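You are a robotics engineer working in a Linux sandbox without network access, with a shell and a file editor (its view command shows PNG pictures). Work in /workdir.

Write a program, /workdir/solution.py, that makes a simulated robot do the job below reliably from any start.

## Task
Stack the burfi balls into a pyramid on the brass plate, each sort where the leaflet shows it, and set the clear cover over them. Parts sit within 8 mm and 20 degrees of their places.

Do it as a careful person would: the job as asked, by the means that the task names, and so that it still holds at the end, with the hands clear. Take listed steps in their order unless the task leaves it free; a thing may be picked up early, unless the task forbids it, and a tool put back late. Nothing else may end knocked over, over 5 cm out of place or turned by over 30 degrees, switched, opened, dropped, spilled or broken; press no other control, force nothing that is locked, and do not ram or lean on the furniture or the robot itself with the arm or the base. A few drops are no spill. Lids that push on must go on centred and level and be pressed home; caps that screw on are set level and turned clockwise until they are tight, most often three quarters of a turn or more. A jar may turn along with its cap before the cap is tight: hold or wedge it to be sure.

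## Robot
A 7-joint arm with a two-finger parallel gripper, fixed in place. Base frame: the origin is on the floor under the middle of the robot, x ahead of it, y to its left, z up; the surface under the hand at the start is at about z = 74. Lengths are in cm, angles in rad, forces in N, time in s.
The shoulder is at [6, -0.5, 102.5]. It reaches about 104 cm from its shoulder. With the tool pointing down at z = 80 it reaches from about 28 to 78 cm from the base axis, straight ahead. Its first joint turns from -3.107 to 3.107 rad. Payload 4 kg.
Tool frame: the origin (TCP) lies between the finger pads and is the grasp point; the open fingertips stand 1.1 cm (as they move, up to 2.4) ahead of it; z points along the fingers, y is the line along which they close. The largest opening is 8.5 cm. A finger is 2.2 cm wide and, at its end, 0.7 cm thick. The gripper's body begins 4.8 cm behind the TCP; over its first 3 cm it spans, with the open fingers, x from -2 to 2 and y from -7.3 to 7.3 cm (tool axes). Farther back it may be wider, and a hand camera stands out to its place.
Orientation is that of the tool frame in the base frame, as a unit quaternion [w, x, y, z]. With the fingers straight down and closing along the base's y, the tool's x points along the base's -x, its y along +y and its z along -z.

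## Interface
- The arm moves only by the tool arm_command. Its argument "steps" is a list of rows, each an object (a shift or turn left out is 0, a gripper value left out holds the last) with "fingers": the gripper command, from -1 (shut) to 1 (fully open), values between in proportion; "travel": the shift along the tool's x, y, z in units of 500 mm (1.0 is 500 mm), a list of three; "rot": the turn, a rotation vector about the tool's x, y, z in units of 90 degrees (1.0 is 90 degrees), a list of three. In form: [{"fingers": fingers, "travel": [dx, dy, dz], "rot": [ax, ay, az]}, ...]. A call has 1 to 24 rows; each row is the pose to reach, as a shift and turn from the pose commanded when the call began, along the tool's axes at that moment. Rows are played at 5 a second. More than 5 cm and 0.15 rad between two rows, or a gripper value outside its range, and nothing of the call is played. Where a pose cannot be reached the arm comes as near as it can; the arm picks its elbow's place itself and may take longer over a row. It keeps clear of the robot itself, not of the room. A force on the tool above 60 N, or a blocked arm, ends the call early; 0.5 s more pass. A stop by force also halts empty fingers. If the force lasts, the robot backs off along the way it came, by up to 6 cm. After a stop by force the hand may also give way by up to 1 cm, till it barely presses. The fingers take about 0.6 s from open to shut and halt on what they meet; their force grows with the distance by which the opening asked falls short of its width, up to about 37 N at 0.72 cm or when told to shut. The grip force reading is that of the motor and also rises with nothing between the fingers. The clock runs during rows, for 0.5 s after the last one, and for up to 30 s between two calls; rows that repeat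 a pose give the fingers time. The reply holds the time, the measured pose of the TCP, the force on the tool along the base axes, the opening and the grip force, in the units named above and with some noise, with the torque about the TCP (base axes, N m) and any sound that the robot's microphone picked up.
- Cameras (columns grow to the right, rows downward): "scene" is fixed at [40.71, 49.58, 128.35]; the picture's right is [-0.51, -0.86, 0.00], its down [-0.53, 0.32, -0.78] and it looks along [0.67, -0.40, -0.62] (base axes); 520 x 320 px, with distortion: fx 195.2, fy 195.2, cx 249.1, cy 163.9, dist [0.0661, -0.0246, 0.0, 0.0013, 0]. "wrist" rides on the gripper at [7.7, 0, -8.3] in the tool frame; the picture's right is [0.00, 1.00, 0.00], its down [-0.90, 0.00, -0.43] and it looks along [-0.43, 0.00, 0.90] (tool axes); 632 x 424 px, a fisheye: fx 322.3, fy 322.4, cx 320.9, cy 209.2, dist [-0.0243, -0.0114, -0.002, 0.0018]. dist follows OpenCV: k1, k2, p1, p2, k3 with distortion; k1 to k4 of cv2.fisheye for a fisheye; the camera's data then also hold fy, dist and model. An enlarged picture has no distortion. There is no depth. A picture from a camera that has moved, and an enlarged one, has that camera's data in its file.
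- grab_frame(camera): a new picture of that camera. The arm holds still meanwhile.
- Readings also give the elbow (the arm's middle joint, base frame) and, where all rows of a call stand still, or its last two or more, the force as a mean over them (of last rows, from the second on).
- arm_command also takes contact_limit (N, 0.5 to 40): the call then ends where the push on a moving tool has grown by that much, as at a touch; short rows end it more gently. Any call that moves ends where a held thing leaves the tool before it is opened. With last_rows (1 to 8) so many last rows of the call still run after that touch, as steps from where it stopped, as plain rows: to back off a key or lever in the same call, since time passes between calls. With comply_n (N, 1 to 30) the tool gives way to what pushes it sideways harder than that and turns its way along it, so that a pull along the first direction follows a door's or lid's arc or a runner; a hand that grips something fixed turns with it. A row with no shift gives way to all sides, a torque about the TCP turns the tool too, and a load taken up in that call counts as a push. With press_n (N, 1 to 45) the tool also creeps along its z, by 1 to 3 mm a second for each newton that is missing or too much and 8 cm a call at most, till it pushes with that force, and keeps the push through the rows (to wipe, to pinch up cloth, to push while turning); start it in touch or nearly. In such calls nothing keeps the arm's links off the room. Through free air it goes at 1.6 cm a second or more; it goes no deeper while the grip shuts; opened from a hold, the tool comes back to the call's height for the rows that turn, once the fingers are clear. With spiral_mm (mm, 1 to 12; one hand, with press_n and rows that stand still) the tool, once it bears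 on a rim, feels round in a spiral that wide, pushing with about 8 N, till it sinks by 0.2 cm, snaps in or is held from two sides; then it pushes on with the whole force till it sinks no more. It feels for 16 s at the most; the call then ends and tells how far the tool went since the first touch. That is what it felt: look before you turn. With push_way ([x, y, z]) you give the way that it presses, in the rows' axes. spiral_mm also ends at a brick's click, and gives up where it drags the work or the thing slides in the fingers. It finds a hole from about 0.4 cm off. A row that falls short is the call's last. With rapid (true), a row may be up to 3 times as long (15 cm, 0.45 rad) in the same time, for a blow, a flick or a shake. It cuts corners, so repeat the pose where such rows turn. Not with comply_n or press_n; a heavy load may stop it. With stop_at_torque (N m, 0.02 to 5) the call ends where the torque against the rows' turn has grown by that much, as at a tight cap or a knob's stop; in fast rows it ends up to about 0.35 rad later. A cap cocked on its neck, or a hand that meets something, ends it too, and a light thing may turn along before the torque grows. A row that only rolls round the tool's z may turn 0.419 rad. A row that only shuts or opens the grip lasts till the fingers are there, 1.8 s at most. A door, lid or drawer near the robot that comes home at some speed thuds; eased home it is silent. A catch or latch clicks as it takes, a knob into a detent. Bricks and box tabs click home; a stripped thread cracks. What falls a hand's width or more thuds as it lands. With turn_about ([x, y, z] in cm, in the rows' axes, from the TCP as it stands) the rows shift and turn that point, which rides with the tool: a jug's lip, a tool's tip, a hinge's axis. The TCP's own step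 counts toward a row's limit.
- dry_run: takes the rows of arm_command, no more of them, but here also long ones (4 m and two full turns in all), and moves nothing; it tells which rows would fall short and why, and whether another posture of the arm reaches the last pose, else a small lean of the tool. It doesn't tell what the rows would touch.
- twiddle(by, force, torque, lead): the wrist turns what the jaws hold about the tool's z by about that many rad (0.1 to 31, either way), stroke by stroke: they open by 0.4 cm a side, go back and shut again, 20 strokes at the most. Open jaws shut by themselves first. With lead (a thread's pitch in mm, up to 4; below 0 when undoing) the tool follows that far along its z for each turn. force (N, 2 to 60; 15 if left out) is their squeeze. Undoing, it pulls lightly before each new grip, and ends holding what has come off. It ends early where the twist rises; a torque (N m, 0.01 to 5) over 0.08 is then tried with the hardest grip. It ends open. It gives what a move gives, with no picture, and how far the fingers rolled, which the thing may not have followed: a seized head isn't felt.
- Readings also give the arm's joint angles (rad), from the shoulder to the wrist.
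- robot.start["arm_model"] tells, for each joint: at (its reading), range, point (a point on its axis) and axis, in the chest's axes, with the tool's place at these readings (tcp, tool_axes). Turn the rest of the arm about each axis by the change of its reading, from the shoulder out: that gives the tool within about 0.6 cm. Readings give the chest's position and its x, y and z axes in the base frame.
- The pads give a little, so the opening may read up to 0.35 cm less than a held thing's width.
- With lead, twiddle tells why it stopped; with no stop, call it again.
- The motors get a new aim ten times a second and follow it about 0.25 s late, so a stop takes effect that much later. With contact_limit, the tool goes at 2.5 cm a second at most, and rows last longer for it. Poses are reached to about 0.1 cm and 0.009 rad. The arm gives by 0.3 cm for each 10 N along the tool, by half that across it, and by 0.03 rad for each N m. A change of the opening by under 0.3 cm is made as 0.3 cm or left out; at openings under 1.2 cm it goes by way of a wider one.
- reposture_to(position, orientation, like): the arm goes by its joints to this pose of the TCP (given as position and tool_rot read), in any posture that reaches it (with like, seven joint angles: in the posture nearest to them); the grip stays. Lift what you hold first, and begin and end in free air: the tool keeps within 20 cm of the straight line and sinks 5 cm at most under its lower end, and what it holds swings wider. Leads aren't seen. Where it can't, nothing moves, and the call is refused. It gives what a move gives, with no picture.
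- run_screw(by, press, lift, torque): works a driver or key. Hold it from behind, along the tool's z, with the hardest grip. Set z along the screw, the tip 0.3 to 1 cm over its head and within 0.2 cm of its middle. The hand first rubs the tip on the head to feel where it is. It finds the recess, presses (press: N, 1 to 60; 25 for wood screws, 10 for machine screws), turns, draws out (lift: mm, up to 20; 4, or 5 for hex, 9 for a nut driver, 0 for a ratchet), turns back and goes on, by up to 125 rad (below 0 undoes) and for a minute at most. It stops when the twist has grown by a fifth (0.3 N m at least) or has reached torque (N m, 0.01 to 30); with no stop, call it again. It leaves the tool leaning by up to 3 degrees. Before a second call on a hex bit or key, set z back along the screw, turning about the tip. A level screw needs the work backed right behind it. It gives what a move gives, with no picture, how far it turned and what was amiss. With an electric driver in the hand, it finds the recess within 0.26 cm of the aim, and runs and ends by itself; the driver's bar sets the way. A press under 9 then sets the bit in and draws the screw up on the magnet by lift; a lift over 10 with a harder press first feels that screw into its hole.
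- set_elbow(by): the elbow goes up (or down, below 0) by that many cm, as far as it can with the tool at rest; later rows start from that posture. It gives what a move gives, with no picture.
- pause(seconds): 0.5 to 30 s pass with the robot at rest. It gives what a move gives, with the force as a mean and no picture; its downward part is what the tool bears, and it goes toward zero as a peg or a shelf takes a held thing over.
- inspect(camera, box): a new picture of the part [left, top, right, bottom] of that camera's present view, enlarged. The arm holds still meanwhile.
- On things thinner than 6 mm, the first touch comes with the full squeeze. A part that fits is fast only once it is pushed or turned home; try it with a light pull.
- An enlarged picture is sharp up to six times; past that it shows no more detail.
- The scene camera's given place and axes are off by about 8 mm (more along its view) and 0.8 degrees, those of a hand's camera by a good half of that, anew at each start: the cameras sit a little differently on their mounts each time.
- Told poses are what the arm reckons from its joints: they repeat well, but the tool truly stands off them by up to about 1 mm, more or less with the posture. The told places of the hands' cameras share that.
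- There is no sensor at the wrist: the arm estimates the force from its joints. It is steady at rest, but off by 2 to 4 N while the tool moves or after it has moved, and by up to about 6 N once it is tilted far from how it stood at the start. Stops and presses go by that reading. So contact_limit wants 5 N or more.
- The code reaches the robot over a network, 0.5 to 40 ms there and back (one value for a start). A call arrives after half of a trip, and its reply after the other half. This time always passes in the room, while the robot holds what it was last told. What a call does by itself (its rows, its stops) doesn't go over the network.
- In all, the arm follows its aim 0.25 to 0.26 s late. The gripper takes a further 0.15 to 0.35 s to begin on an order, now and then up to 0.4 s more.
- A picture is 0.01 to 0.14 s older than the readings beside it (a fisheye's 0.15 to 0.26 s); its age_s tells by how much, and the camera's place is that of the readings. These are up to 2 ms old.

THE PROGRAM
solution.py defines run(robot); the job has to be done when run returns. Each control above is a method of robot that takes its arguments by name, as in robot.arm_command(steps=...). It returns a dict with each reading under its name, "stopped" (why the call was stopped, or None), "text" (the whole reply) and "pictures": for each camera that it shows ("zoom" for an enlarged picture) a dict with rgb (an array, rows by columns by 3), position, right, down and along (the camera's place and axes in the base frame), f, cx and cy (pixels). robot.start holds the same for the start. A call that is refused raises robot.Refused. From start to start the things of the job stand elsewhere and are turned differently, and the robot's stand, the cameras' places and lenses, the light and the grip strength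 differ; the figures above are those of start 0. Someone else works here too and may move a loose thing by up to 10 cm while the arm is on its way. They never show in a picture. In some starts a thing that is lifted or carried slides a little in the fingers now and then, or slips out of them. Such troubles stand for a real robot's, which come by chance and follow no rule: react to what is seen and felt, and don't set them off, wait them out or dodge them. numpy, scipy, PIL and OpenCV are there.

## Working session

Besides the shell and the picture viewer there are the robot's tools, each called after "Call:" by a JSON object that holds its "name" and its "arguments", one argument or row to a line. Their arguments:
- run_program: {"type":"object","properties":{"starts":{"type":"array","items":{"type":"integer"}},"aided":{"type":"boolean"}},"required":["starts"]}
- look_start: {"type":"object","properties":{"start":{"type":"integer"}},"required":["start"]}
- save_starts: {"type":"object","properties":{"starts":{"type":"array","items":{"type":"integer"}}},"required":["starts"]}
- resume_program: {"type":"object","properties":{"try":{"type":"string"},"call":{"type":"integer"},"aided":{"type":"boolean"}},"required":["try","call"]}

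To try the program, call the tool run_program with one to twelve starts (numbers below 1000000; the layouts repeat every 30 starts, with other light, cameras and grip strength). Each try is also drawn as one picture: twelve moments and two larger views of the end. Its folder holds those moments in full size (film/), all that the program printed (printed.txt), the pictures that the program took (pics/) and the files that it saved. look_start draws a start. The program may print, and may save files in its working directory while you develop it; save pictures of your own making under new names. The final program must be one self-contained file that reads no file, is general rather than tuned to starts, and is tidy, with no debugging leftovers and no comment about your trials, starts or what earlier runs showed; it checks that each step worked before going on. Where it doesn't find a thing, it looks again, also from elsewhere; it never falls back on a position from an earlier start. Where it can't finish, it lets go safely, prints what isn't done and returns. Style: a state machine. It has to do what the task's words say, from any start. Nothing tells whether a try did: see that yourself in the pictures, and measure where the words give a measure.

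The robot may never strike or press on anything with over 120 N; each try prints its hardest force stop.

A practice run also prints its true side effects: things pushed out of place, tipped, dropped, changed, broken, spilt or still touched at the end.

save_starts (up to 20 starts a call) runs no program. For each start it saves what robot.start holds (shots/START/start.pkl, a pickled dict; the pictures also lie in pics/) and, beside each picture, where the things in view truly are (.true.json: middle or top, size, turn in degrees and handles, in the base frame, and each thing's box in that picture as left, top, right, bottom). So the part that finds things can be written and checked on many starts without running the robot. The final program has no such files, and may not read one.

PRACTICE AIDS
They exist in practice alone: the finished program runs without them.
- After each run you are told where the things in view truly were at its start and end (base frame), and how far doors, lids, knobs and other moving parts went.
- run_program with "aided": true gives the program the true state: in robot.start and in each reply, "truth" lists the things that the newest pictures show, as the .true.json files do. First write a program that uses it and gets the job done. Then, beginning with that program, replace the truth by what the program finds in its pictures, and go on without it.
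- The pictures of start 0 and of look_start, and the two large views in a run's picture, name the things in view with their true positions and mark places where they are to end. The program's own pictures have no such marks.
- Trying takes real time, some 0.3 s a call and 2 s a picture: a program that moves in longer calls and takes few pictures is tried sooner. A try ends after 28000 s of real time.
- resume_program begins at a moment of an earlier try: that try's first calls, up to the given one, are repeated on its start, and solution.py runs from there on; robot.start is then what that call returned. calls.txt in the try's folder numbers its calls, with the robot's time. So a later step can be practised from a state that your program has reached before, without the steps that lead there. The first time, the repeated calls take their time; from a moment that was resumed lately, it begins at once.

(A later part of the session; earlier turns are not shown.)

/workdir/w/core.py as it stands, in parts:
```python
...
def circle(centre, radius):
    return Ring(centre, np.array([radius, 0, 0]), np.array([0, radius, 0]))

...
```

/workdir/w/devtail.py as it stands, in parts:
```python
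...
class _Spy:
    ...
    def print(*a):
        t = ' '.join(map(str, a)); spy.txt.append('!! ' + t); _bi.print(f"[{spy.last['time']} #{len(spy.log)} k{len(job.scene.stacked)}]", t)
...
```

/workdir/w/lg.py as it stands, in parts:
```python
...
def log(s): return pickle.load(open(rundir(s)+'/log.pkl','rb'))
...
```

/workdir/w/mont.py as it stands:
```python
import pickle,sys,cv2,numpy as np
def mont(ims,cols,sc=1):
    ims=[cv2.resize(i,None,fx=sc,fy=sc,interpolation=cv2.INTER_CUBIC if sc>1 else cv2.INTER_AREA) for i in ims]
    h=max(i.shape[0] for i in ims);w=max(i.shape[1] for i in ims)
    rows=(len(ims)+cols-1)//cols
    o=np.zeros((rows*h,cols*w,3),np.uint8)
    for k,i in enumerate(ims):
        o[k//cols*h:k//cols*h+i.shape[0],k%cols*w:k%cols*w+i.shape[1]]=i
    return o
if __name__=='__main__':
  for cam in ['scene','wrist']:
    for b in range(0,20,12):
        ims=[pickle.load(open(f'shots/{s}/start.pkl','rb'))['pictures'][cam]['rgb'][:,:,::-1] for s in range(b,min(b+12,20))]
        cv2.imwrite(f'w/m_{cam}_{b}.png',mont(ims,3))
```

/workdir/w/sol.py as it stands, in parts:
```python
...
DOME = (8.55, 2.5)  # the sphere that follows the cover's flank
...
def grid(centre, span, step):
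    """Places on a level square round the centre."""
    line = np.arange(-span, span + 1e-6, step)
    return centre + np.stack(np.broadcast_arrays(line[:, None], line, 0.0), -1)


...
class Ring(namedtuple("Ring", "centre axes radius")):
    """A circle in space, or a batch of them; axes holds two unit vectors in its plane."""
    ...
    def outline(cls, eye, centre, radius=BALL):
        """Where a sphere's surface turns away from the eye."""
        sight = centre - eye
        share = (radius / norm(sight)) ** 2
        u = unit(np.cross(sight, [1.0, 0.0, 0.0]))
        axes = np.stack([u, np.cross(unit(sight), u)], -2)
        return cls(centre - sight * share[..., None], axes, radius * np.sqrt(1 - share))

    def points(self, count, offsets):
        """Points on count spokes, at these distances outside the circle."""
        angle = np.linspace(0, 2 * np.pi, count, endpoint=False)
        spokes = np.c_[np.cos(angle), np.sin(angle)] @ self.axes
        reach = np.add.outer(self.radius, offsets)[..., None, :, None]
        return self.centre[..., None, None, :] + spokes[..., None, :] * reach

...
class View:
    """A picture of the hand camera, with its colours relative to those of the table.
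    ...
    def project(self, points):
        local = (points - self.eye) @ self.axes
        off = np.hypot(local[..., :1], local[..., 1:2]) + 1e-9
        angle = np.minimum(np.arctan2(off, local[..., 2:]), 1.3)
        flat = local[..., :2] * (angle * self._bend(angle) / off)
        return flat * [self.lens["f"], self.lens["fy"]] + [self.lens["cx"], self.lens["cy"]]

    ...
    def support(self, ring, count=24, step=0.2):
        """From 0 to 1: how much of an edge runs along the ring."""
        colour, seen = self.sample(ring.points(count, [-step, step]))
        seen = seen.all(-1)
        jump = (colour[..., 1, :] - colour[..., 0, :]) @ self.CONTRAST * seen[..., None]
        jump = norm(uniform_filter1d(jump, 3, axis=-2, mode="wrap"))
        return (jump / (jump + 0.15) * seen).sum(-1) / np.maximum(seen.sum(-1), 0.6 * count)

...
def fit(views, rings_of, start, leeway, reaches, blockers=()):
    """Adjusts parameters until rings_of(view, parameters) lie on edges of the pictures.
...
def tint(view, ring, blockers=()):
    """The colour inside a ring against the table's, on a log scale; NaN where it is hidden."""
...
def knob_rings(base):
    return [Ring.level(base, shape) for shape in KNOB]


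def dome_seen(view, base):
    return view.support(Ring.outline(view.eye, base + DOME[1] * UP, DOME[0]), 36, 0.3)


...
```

```bash
cd /workdir; cat w/devtail.py; ls runs/009_start30 runs/009_start47; cat runs/009_start30/notes.txt | head -150
```

```text
# ---- development wrapper (not part of the final program)
import pickle as _pk, builtins as _bi, traceback as _tb
FAULTS = {}
#FAULTS#
class _Spy:
    def __init__(s, robot):
        s.r, s.log, s.txt, s.state, s.count = robot, [], [], '', {}
        s.start, s.Refused, s.last = robot.start, robot.Refused, robot.start
    def __getattr__(s, name):
        def call(**kw):
            r = getattr(s.r, name)(**kw)
            if name == 'grab_frame':
                T = r.get('truth'); T = T['things'] if isinstance(T, dict) else T
                j = s.job
                s.log.append(dict(tag=s.state, pic=r['pictures']['wrist'], truth=T, state={k: v for k, v in s.last.items() if k not in ('pictures', 'truth', 'text')},
                    k=len(j.scene.stacked), mount=j.arm.mount, wood=j.arm.table_colour, plate=j.scene.plate and tuple(j.scene.plate), hold=j.hold, ball=j.ball and tuple(j.ball), cover=j.scene.cover, stacked=[SLOTS.index(x) for x in j.scene.stacked]))
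            elif 'position' in r:
                s.last = r
                if r.get('stopped'): s.txt.append(f"   STOP {r['stopped']} {r['position']} {r['wrist_force']} {r['grip_width']}")
            return r
        return call
def run(robot):
    global print
    np.set_printoptions(precision=2, suppress=True, linewidth=200)
    spy = _Spy(robot); job = spy.job = Job(spy)
    def print(*a):
        t = ' '.join(map(str, a)); spy.txt.append('!! ' + t); _bi.print(f"[{spy.last['time']} #{len(spy.log)} k{len(job.scene.stacked)}]", t)
    for name in 'unfold find_plate calibrate survey review choose aim pick carry set_down check_stack aim_cover pick_cover carry_cover seat_cover check_cover uncover recover give_up finish'.split():
        if not hasattr(job, name): continue
        def wrap(f, name):
            def g():
                spy.state = name; n = spy.count[name] = spy.count.get(name, 0) + 1
                sc = job.scene; line = f"{spy.last['time']} #{len(spy.log)} {name} k{len(sc.stacked)}"
                if name == 'choose': line += f" loose {len(sc.loose)} cover {sc.cover}" + (str([(b.sort[0], b.place.round(1).tolist()) for b in sc.loose]) if spy.prev == 'survey' else '')
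                if name in ('pick', 'carry', 'set_down', 'check_stack'): line += f" {job.ball.sort} {job.ball.place} hold {job.hold} turn {np.degrees(job.arm.pose.yaw - job.arm.bearing(job.arm.pose.place)):.0f} w {job.arm.width} plate {sc.plate.base[:2]} {np.degrees(sc.plate.yaw):.1f}"
                if name == 'survey': line += f" mount {job.arm.mount - job.arm.told_mount} wood {job.arm.table_colour}"
                if 'cover' in name or name == 'finish': line += f" {sc.cover} {sc.plate}"
                spy.txt.append(line); spy.prev = name
                for (st, at), fault in FAULTS.items():
                    if st == name and at == n: print('FAULT', st, at); fault(job)
                return f()
            g.__name__ = name
            return g
        setattr(job, name, wrap(getattr(job, name), name))
    try: job.run()
    except Exception: print(_tb.format_exc())
    finally:
        _pk.dump(spy.log, open('log.pkl', 'wb')); open('notes.txt', 'w').write('\n'.join(spy.txt) + '\n')
runs/009_start30:
calls.txt
film
film.png
log.pkl
notes.txt
pics
printed.txt
solution.py

runs/009_start47:
calls.txt
film
film.png
log.pkl
notes.txt
pics
printed.txt
solution.py
0.0 #0 unfold k0
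11.6 #0 find_plate k0
12.8 #1 calibrate k0
28.7 #7 survey k0 mount [ 0.14 -0.26  0.08 -0.    0.   -0.01] wood [165. 147. 100.]
48.5 #14 choose k0 loose 14 cover [ 52.41 -41.88  74.  ][('s', [62.1, -18.4, 75.9]), ('s', [65.6, -13.9, 75.9]), ('s', [55.5, -17.6, 75.9]), ('s', [53.8, -12.2, 76.0]), ('p', [57.2, 29.6, 76.0]), ('p', [63.9, 24.8, 76.0]), ('p', [57.5, 23.8, 75.9]), ('p', [63.3, 30.7, 76.0]), ('p', [69.1, 31.0, 75.9]), ('p', [62.1, 36.6, 76.0]), ('p', [56.7, 35.7, 75.9]), ('p', [68.1, 37.2, 75.9]), ('c', [59.8, -13.0, 76.0]), ('p', [69.8, 25.2, 76.1])]
48.5 #14 aim k0
62.3 #16 pick k0 peanut [57.16 29.65 76.  ] hold [0.  0.  1.7] turn 150 w 4.29 plate [57.14  5.44] -0.4
68.0 #17 carry k0 peanut [57.16 29.65 76.  ] hold [ 0.01 -0.    1.74] turn 150 w 3.2 plate [57.14  5.44] -0.4
72.5 #18 set_down k0 peanut [57.16 29.65 76.  ] hold [ 0.01 -0.    1.74] turn 120 w 3.2 plate [57.11  5.42] -0.4
80.3 #19 check_stack k1 peanut [57.16 29.65 76.  ] hold [ 0.01 -0.    1.74] turn 120 w 3.87 plate [57.14  5.44] -0.4
82.5 #20 choose k1 loose 13 cover [ 52.41 -41.88  74.  ]
82.5 #20 aim k1
88.7 #22 pick k1 peanut [63.87 24.79 76.  ] hold [0.  0.  1.7] turn 156 w 4.37 plate [57.18  5.41] -0.4
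95.2 #23 carry k1 peanut [63.87 24.79 76.  ] hold [-0.01  0.    1.64] turn 156 w 3.2 plate [57.18  5.41] -0.4
99.8 #24 set_down k1 peanut [63.87 24.79 76.  ] hold [-0.01  0.    1.64] turn 147 w 3.12 plate [57.12  5.47] -0.4
107.8 #25 check_stack k2 peanut [63.87 24.79 76.  ] hold [-0.01  0.    1.64] turn 147 w 3.93 plate [57.16  5.43] -0.4
110.0 #26 choose k2 loose 12 cover [ 52.41 -41.88  74.  ]
110.0 #26 aim k2
116.0 #28 pick k2 peanut [57.46 23.86 76.  ] hold [0.  0.  1.7] turn 156 w 4.37 plate [57.21  5.44] -0.4
122.1 #29 carry k2 peanut [57.46 23.86 76.  ] hold [ 0.02 -0.    1.64] turn 156 w 3.2 plate [57.21  5.44] -0.4
126.0 #30 set_down k2 peanut [57.46 23.86 76.  ] hold [ 0.02 -0.    1.64] turn 147 w 3.17 plate [57.15  5.48] -0.4
134.0 #31 check_stack k3 peanut [57.46 23.86 76.  ] hold [ 0.02 -0.    1.64] turn 147 w 3.93 plate [57.13  5.44] -0.4
136.7 #32 choose k3 loose 11 cover [ 52.41 -41.88  74.  ]
136.7 #32 aim k3
143.2 #34 pick k3 peanut [63.36 30.69 76.  ] hold [0.  0.  1.7] turn 153 w 4.29 plate [57.19  5.42] -0.4
148.9 #35 carry k3 peanut [63.36 30.69 76.  ] hold [ 0.15 -0.    1.74] turn 153 w 3.2 plate [57.19  5.42] -0.4
153.2 #36 set_down k3 peanut [63.36 30.69 76.  ] hold [ 0.15 -0.    1.74] turn 102 w 3.17 plate [57.13  5.45] -0.4
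161.0 #37 check_stack k4 peanut [63.36 30.69 76.  ] hold [ 0.15 -0.    1.74] turn 102 w 3.93 plate [57.12  5.47] -0.4
163.8 #38 choose k4 loose 10 cover [ 52.41 -41.88  74.  ]
163.8 #38 aim k4
170.4 #40 pick k4 peanut [68.94 31.01 76.  ] hold [0.  0.  1.7] turn 153 w 4.37 plate [57.13  5.44] -0.4
176.3 #41 carry k4 peanut [68.94 31.01 76.  ] hold [ 0.06 -0.    1.7 ] turn 153 w 3.2 plate [57.13  5.44] -0.4
181.5 #42 set_down k4 peanut [68.94 31.01 76.  ] hold [ 0.06 -0.    1.7 ] turn 117 w 3.2 plate [57.12  5.49] -0.4
189.5 #43 check_stack k5 peanut [68.94 31.01 76.  ] hold [ 0.06 -0.    1.7 ] turn 117 w 3.95 plate [57.14  5.45] -0.4
191.7 #44 choose k5 loose 9 cover [ 52.41 -41.88  74.  ]
191.7 #44 aim k5
197.7 #46 pick k5 sesame [ 62.12 -18.39  76.  ] hold [-0.45  0.    1.7 ] turn 165 w 4.37 plate [57.17  5.48] -0.4
203.8 #47 carry k5 sesame [ 62.12 -18.39  76.  ] hold [-0.47  0.    1.76] turn 165 w 3.17 plate [57.17  5.48] -0.4
209.1 #48 set_down k5 sesame [ 62.12 -18.39  76.  ] hold [-0.47  0.    1.76] turn 36 w 3.17 plate [57.16  5.44] -0.4
217.0 #49 check_stack k6 sesame [ 62.12 -18.39  76.  ] hold [-0.47  0.    1.76] turn 36 w 3.93 plate [57.15  5.46] -0.4
219.9 #50 choose k6 loose 8 cover [ 52.41 -41.88  74.  ]
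219.9 #50 aim k6
226.4 #52 pick k6 sesame [ 65.57 -13.81  76.  ] hold [0.45 0.   1.7 ] turn 165 w 4.32 plate [57.12  5.43] -0.4
232.3 #53 carry k6 sesame [ 65.57 -13.81  76.  ] hold [ 0.48 -0.    1.63] turn 165 w 3.12 plate [57.12  5.43] -0.4
236.0 #54 set_down k6 sesame [ 65.57 -13.81  76.  ] hold [ 0.48 -0.    1.63] turn 133 w 3.12 plate [57.11  5.43] -0.4
244.1 #55 check_stack k7 sesame [ 65.57 -13.81  76.  ] hold [ 0.48 -0.    1.63] turn 132 w 3.93 plate [57.15  5.43] -0.4
246.2 #56 choose k7 loose 7 cover [ 52.41 -41.88  74.  ]
246.2 #56 aim k7
252.4 #58 pick k7 sesame [ 55.53 -17.54  76.  ] hold [-0.45  0.    1.7 ] turn 164 w 4.29 plate [57.13  5.4 ] -0.4
258.6 #59 carry k7 sesame [ 55.53 -17.54  76.  ] hold [-0.44  0.    1.75] turn 165 w 3.2 plate [57.13  5.4 ] -0.4
263.3 #60 set_down k7 sesame [ 55.53 -17.54  76.  ] hold [-0.44  0.    1.75] turn 123 w 3.2 plate [57.12  5.44] -0.4
271.2 #61 check_stack k8 sesame [ 55.53 -17.54  76.  ] hold [-0.44  0.    1.75] turn 122 w 3.87 plate [57.12  5.46] -0.4
274.1 #62 choose k8 loose 6 cover [ 52.41 -41.88  74.  ]
274.1 #62 aim k8
280.1 #64 pick k8 sesame [ 53.82 -12.12  76.  ] hold [0.45 0.   1.7 ] turn 165 w 4.29 plate [57.12  5.43] -0.4
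285.8 #65 carry k8 sesame [ 53.82 -12.12  76.  ] hold [0.42 0.   1.79] turn 165 w 3.2 plate [57.12  5.43] -0.4
291.2 #66 set_down k8 sesame [ 53.82 -12.12  76.  ] hold [0.42 0.   1.79] turn 42 w 3.2 plate [57.09  5.45] -0.4
299.0 #67 check_stack k9 sesame [ 53.82 -12.12  76.  ] hold [0.42 0.   1.79] turn 42 w 3.87 plate [57.14  5.48] -0.4
301.1 #68 choose k9 loose 5 cover [ 52.41 -41.88  74.  ]
301.1 #68 aim k9
308.5 #70 pick k9 peanut [62.11 36.63 76.  ] hold [0.  0.  1.7] turn 147 w 4.29 plate [57.11  5.38] -0.4
314.1 #71 carry k9 peanut [62.11 36.63 76.  ] hold [-0.03 -0.    1.74] turn 147 w 3.2 plate [57.11  5.38] -0.4
319.1 #72 set_down k9 peanut [62.11 36.63 76.  ] hold [-0.03 -0.    1.74] turn 81 w 3.2 plate [57.17  5.44] -0.4
326.4 #73 check_stack k10 peanut [62.11 36.63 76.  ] hold [-0.03 -0.    1.74] turn 81 w 3.95 plate [57.16  5.45] -0.4
328.7 #74 choose k10 loose 4 cover [ 52.41 -41.88  74.  ]
328.7 #74 aim k10
335.5 #76 pick k10 peanut [56.67 35.74 76.  ] hold [0.  0.  1.7] turn 144 w 4.32 plate [57.12  5.43] -0.4
341.9 #77 carry k10 peanut [56.67 35.74 76.  ] hold [ 0.09 -0.    1.76] turn 144 w 3.12 plate [57.12  5.43] -0.4
347.1 #78 set_down k10 peanut [56.67 35.74 76.  ] hold [ 0.09 -0.    1.76] turn 84 w 3.12 plate [57.11  5.42] -0.4
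355.4 #79 check_stack k11 peanut [56.67 35.74 76.  ] hold [ 0.09 -0.    1.76] turn 87 w 3.93 plate [57.15  5.45] -0.4
357.6 #80 choose k11 loose 3 cover [ 52.41 -41.88  74.  ]
357.6 #80 aim k11
364.7 #82 pick k11 peanut [68.1  37.23 76.  ] hold [0.45 0.   1.7 ] turn 150 w 4.29 plate [57.09  5.42] -0.4
370.8 #83 carry k11 peanut [68.1  37.23 76.  ] hold [0.62 0.   1.73] turn 150 w 3.2 plate [57.09  5.42] -0.4
376.2 #84 set_down k11 peanut [68.1  37.23 76.  ] hold [0.62 0.   1.73] turn 132 w 3.2 plate [57.11  5.42] -0.4
384.0 #85 check_stack k12 peanut [68.1  37.23 76.  ] hold [0.62 0.   1.73] turn 132 w 3.95 plate [57.11  5.44] -0.4
386.2 #86 choose k12 loose 2 cover [ 52.41 -41.88  74.  ]
386.2 #86 aim k12
392.2 #88 pick k12 peanut [69.88 25.15 76.  ] hold [-0.45  0.    1.7 ] turn 159 w 4.29 plate [57.18  5.48] -0.4
398.2 #89 carry k12 peanut [69.88 25.15 76.  ] hold [-0.41  0.    1.78] turn 159 w 3.2 plate [57.18  5.48] -0.4
402.6 #90 set_down k12 peanut [69.88 25.15 76.  ] hold [-0.41  0.    1.78] turn 125 w 3.2 plate [57.14  5.34] -0.4
410.5 #91 check_stack k13 peanut [69.88 25.15 76.  ] hold [-0.41  0.    1.78] turn 126 w 3.87 plate [57.15  5.44] -0.4
413.2 #92 choose k13 loose 1 cover [ 52.41 -41.88  74.  ]
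413.2 #92 aim k13
419.2 #94 pick k13 coconut [ 59.76 -12.88  76.  ] hold [0.  0.  1.7] turn 164 w 4.37 plate [57.14  5.46] -0.4
425.1 #95 carry k13 coconut [ 59.76 -12.88  76.  ] hold [0.1  0.   1.78] turn 165 w 3.17 plate [57.14  5.46] -0.4
429.3 #96 set_down k13 coconut [ 59.76 -12.88  76.  ] hold [0.1  0.   1.78] turn 84 w 3.17 plate [57.15  5.43] -0.4
436.4 #97 check_stack k14 coconut [ 59.76 -12.88  76.  ] hold [0.1  0.   1.78] turn 84 w 3.95 plate [57.12  5.45] -0.4
438.3 #98 choose k14 loose 0 cover [ 52.41 -41.88  74.  ]
438.3 #98 aim_cover k14 [ 52.41 -41.88  74.  ] Plate(base=array([57.12,  5.44, 74.  ]), yaw=np.float64(-0.00667276585748289))
446.3 #100 pick_cover k14 [ 52.39 -41.88  74.  ] Plate(base=array([57.12,  5.44, 74.  ]), yaw=np.float64(-0.00667276585748289))
452.1 #101 carry_cover k14 [ 52.39 -41.88  74.  ] Plate(base=array([57.12,  5.44, 74.  ]), yaw=np.float64(-0.00667276585748289))
461.1 #102 seat_cover k14 [57.12  5.44 74.  ] Plate(base=array([57.06,  5.38, 74.  ]), yaw=np.float64(-0.00667276585748289))
470.5 #102 check_cover k14 [57.12  5.44 74.  ] Plate(base=array([57.06,  5.38, 74.  ]), yaw=np.float64(-0.00667276585748289))
!! check_cover: the cover isn't on the plate
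478.9 #105 recover k14 None Plate(base=array([57.16,  5.42, 74.  ]), yaw=np.float64(-0.00667276585748289))
484.5 #105 find_plate k14
486.6 #106 review k14
497.2 #109 survey k0 mount [ 0.14 -0.26  0.08 -0.    0.   -0.01] wood [165. 147. 100.]
517.0 #116 choose k0 loose 1 cover None[('c', [65.5, 59.8, 75.8])]
!! choose: no peanut ball in sight
517.0 #116 recover k0 None Plate(base=array([57.13,  5.44, 74.  ]), yaw=np.float64(-0.010697591524853388))
529.5 #116 find_plate k0
539.0 #118 review k0
552.4 #121 survey k0 mount [ 0.14 -0.26  0.08 -0.    0.   -0.01] wood [165. 147. 100.]
571.7 #128 choose k0 loose 0 cover None[]
!! choose: no peanut ball in sight
571.7 #128 recover k0 None Plate(base=array([57.14,  5.43, 74.  ]), yaw=np.float64(-0.00783426178723768))
583.4 #128 find_plate k0
590.1 #130 review k0
602.1 #133 survey k0 mount [ 0.14 -0.26  0.08 -0.    0.   -0.01] wood [165. 147. 100.]
621.4 #140 choose k0 loose 1 cover None[('c', [65.4, 59.6, 76.0])]
!! choose: no peanut ball in sight
621.4 #140 recover k0 None Plate(base=array([57.11,  5.43, 74.  ]), yaw=np.float64(-0.002743022605625923))
631.5 #140 find_plate k0
635.0 #141 review k0
645.5 #144 survey k0 mount [ 0.14 -0.26  0.08 -0.    0.   -0.01] wood [165. 147. 100.]
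665.2 #151 choose k0 loose 0 cover None[]
!! choose: no peanut ball in sight
665.2 #151 recover k0 None Plate(base=array([57.12,  5.43, 74.  ]), yaw=np.float64(-0.004015082076407019))
677.2 #151 find_plate k0
686.7 #153 review k0
700.1 #156 survey k1 mount [ 0.14 -0.26  0.08 -0.    0.   -0.01] wood [165. 147. 100.]
719.5 #163 choose k1 loose 0 cover None[]
!! choose: no peanut ball in sight
719.5 #163 recover k1 None Plate(base=array([57.13,  5.43, 74.  ]), yaw=np.float64(-0.014531169868651427))
731.1 #163 find_plate k1
738.0 #165 review k1
749.9 #168 survey k0 mount [ 0.14 -0.26  0.08 -0.    0.   -0.01] wood [165. 147. 100.]
769.4 #175 choose k0 loose 1 cover None[('c', [65.2, 59.4, 76.2])]
!! choose: no peanut ball in sight
769.4 #175 recover k0 None Plate(base=array([57.13,  5.4 , 74.  ]), yaw=np.float64(-0.005299016185533859))
779.9 #175 find_plate k0
783.4 #176 review k0
793.8 #179 survey k2 mount [ 0.14 -0.26  0.08 -0.    0.   -0.01] wood [165. 147. 100.]
813.4 #186 choose k2 loose 1 cover None[('c', [65.2, 59.4, 76.1])]
!! choose: no peanut ball in sight
813.4 #186 give_up k2
822.8 #186 finish k2 None Plate(base=array([57.1 ,  5.43, 74.  ]), yaw=np.float64(-0.004487984491942914))
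!! Not done: balls still to be stacked: peanut, peanut, peanut, peanut, peanut, sesame, sesame, peanut, peanut, peanut, peanut, coconut
!! Not done: the cover isn't set.
```

```bash
cd /workdir/w; cat lg.py tc.py; cat > nl.py <<'EOF'
import pickle, numpy as np, cv2, importlib, sys
from scipy.spatial.transform import Rotation
sys.path.insert(0,'/workdir/w')
import sol as M
np.set_printoptions(precision=2, suppress=True, linewidth=200)
def load(run): return pickle.load(open(f'/workdir/runs/{run}/log.pkl','rb'))
def view(l):
    s=l['state']; R=Rotation.from_quat(np.roll(s['tool_rot'],-1)).as_matrix()
    return M.View(l['pic'], np.array(s['position'],float), R, s['grip_width'], l['mount'], l['wood'] if l['wood'] is not None else np.median(l['pic']['rgb'].reshape(-1,3),0))
def draw(im,v,ring,c=(255,0,0),sc=1):
    p=v.project(ring.points(40,[0.0])).reshape(-1,2)
    for q in p: cv2.circle(im,tuple(np.int32((q+.5)*sc)),1,c,-1)
def save(ims,cols=2,name='a.png'):
    ims=list(ims)
    while len(ims)%cols: ims.append(np.zeros_like(ims[0]))
    cv2.imwrite('/workdir/w/'+name, np.vstack([np.hstack(ims[i:i+cols]) for i in range(0,len(ims),cols)])[...,::-1])
EOF
cat > d1.py <<'EOF'
from nl import *
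ims=[]
for run in ['009_start30','009_start47']:
    L=load(run); ls=[l for l in L if l['tag']=='check_cover']
    vs=[view(l) for l in ls]; base=ls[0]['plate'][0]; seat=base+0.4*M.UP
    print([t for t in ls[0]['truth'] if 'cover' in str(t.get('name'))])
    span=2.5; heights=np.arange(-0.3,span+.5,.25)
    places=(M.grid(seat,span,0.15)[...,None,:]+np.outer(heights,M.UP)).reshape(-1,3)
    score=sum(v.support(r,24,0.12) for v in vs for r in M.knob_rings(places))
    b=M.fit(vs,lambda _,x:M.knob_rings(x),places[score.argmax()],M.FREE,(0.25,0.15))
    print(seat,places[score.argmax()],b)
    for v,l in zip(vs,ls):
        top=M.knob_rings(b)[0]
        print(M.tint(v,top), v.support(top), M.dome_seen(v,b))
        im=l['pic']['rgb'].copy()
        for r in M.knob_rings(b): draw(im,v,r)
        draw(im,v,M.Ring.outline(v.eye,b+M.DOME[1]*M.UP,M.DOME[0]),(0,255,0))
        ims.append(im)
save(ims,3)
EOF
python d1.py
```

```text
import pickle,glob,numpy as np,sys
sys.path.insert(0,'/workdir/w')
from mont import mont
import cv2
np.set_printoptions(precision=3,suppress=True,linewidth=200)
def rundir(s):
    return sorted(glob.glob(f'/workdir/runs/00[678]_start{s}'))[0]
def log(s): return pickle.load(open(rundir(s)+'/log.pkl','rb'))
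STARTS=[0,1,3,4,5,6,7,8,9,10,11,12,13,14,15,16,17,18,19]
def save(ims,cols,sc=1,name='a'):
    cv2.imwrite(f'/workdir/w/{name}.png',mont([np.clip(i,0,255).astype(np.uint8)[...,::-1] for i in ims],cols,sc))
import os; os.environ['OMP_NUM_THREADS']='1';os.environ['OPENBLAS_NUM_THREADS']='1'
from lg import *
import time
from scipy.spatial.transform import Rotation
def T(l,name): return [t for t in l['truth'] if t['name'].startswith(name)]
def pose(l): return np.array(l['state']['position']),Rotation.from_quat(np.roll(l['state']['tool_rot'],-1)).as_matrix()
def told(l):
    p,R=pose(l);c=l['pic']
    return np.r_[(c['position']-p)@R,Rotation.from_matrix(R.T@np.array([c['right'],c['down'],c['along']]).T).as_rotvec()]
def wood(L): return np.median(L[1]['pic']['rgb'][:280:4,80:-80:4].reshape(-1,3),axis=0)
def mk(M,l,mount,w): return M.View(l['pic'],*pose(l),l['state']['grip_width'],mount,w)
def tplate(M,l):
    t=T(l,'brass')[0]; return M.Plate(np.r_[t['centre'][:2],74.],np.radians((t['yaw']+45)%90-45))
def tballs(l): return [(t['name'].split()[0],np.array(t['centre'])) for t in l['truth'] if 'ball' in t['name']]
[{'name': 'clear cover', 'centre': [57.1, 5.4, 80.5], 'size': [17.2, 17.2, 12.2], 'yaw': -111.0, 'tilt': 0, 'foot_top_z': [74.4, 86.6]}]
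[57.06  5.38 74.4 ] [57.11  5.28 74.35] [57.09  5.34 74.39]
Tint(light=np.float32(-0.072488286), red=np.float32(-0.005972475), yellow=np.float32(0.39072213), mottle=np.float32(0.014202874), darkest=np.float32(-0.11274847)) 0.6449826955795288 0.6414614783393012
Tint(light=np.float32(-0.08303166), red=np.float32(0.013024218), yellow=np.float32(0.3933161), mottle=np.float32(0.013386357), darkest=np.float32(-0.17660853)) 0.5848522186279297 0.6292354265848795
Tint(light=np.float32(0.52140224), red=np.float32(-0.06801298), yellow=np.float32(0.049583316), mottle=np.float32(0.046573218), darkest=np.float32(0.3475024)) 0.6211862166722616 0.6661055352952745
[{'name': 'clear cover', 'centre': [55.9, 3.0, 80.5], 'size': [17.2, 17.2, 12.2], 'yaw': -17.0, 'tilt': 0, 'foot_top_z': [74.4, 86.6]}]
[55.85  2.96 74.4 ] [55.9   3.01 74.35] [55.92  3.03 74.38]
Tint(light=np.float32(-0.12207593), red=np.float32(-0.0144063085), yellow=np.float32(0.38206857), mottle=np.float32(0.023959933), darkest=np.float32(-0.17280129)) 0.6373701492945353 0.6486324204338921
Tint(light=np.float32(-0.13825288), red=np.float32(0.020502076), yellow=np.float32(0.43504116), mottle=np.float32(0.025300104), darkest=np.float32(-0.23021358)) 0.5890791018803915 0.6560220188564725
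Tint(light=np.float32(0.47884792), red=np.float32(-0.051890373), yellow=np.float32(0.16802377), mottle=np.float32(0.07352432), darkest=np.float32(0.26015526)) 0.6619726022084554 0.6807477739122179
```

View /workdir/w/a.png

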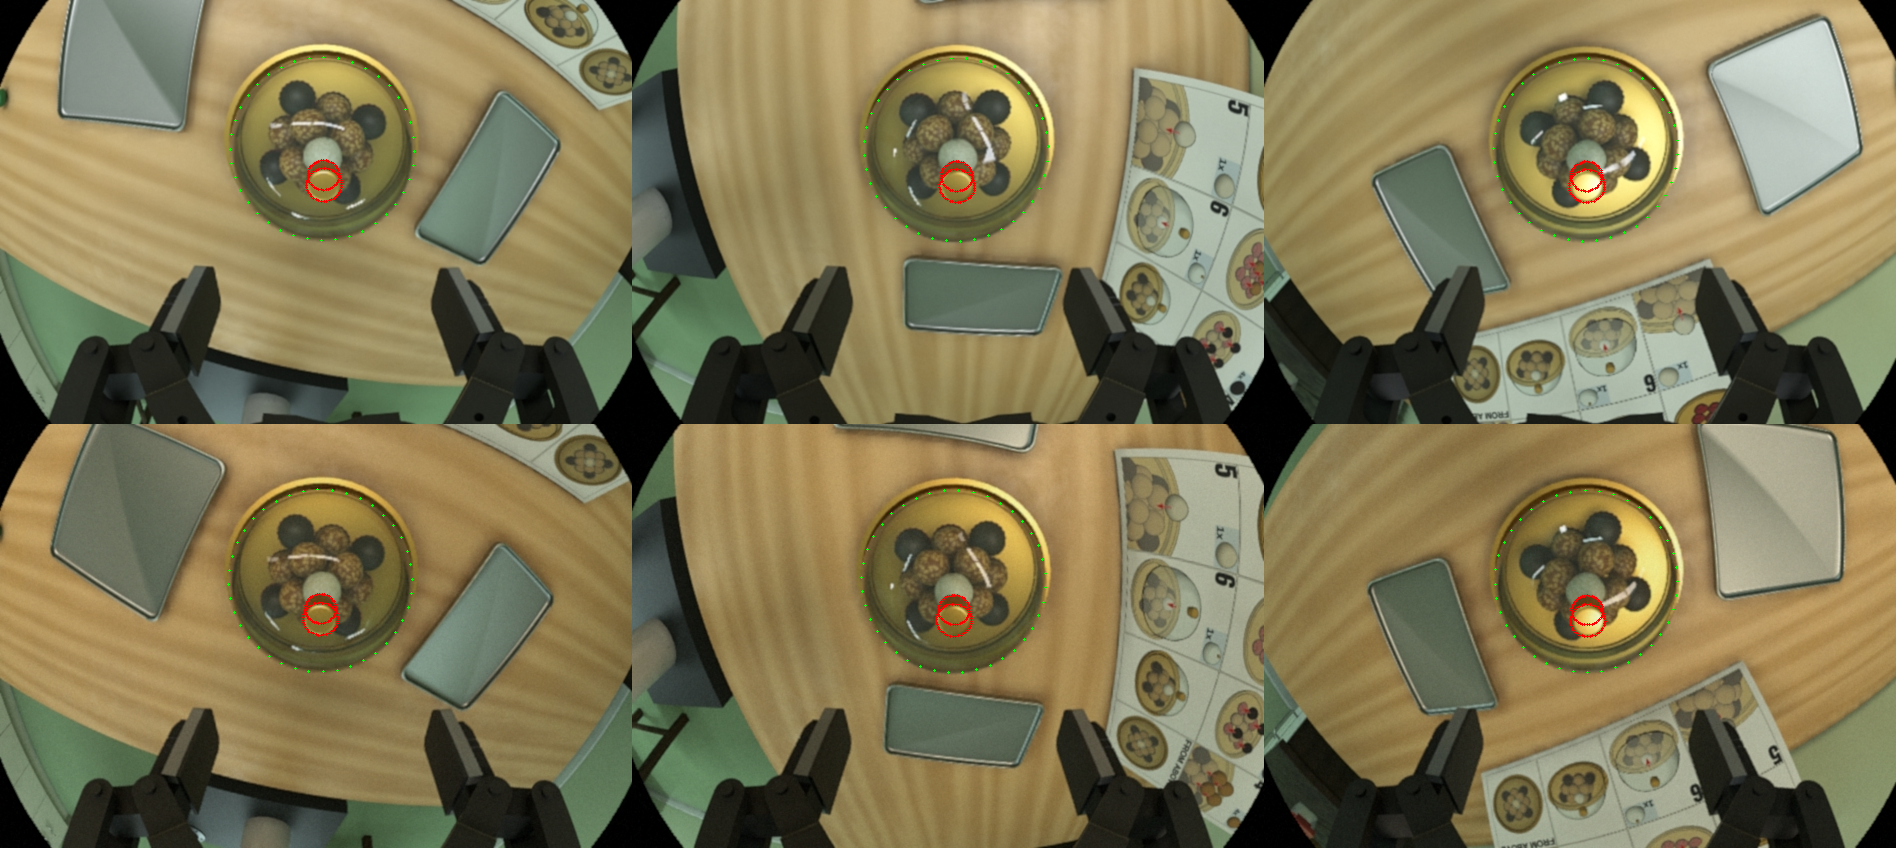

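```bash
cd /workdir/w; cat > d2.py <<'EOF'
from nl import *
L=load('009_start30'); ims=[]
for i in [110,111,112,113,114,115]:
    l=L[i]; v=view(l); im=l['pic']['rgb'].copy(); draw(im,v,M.Ring.outline(v.eye,np.array([65.5,59.8,75.8]))); ims.append(im)
save(ims,3)
seen={}
for l in L:
    for t in l['truth']:
        if 'ball' not in t['name']: seen[t['name']]=t
for t in seen.values(): print(t)
EOF
python d2.py
```

```text
{'name': 'brass plate', 'centre': [57.1, 5.5, 74.8], 'size': [19.6, 19.6, 1.6], 'yaw': -90.0, 'tilt': 0, 'foot_top_z': [74.0, 75.6]}
{'name': 'clear cover', 'centre': [57.1, 5.4, 80.5], 'size': [17.2, 17.2, 12.2], 'yaw': -111.0, 'tilt': 0, 'foot_top_z': [74.4, 86.6]}
```

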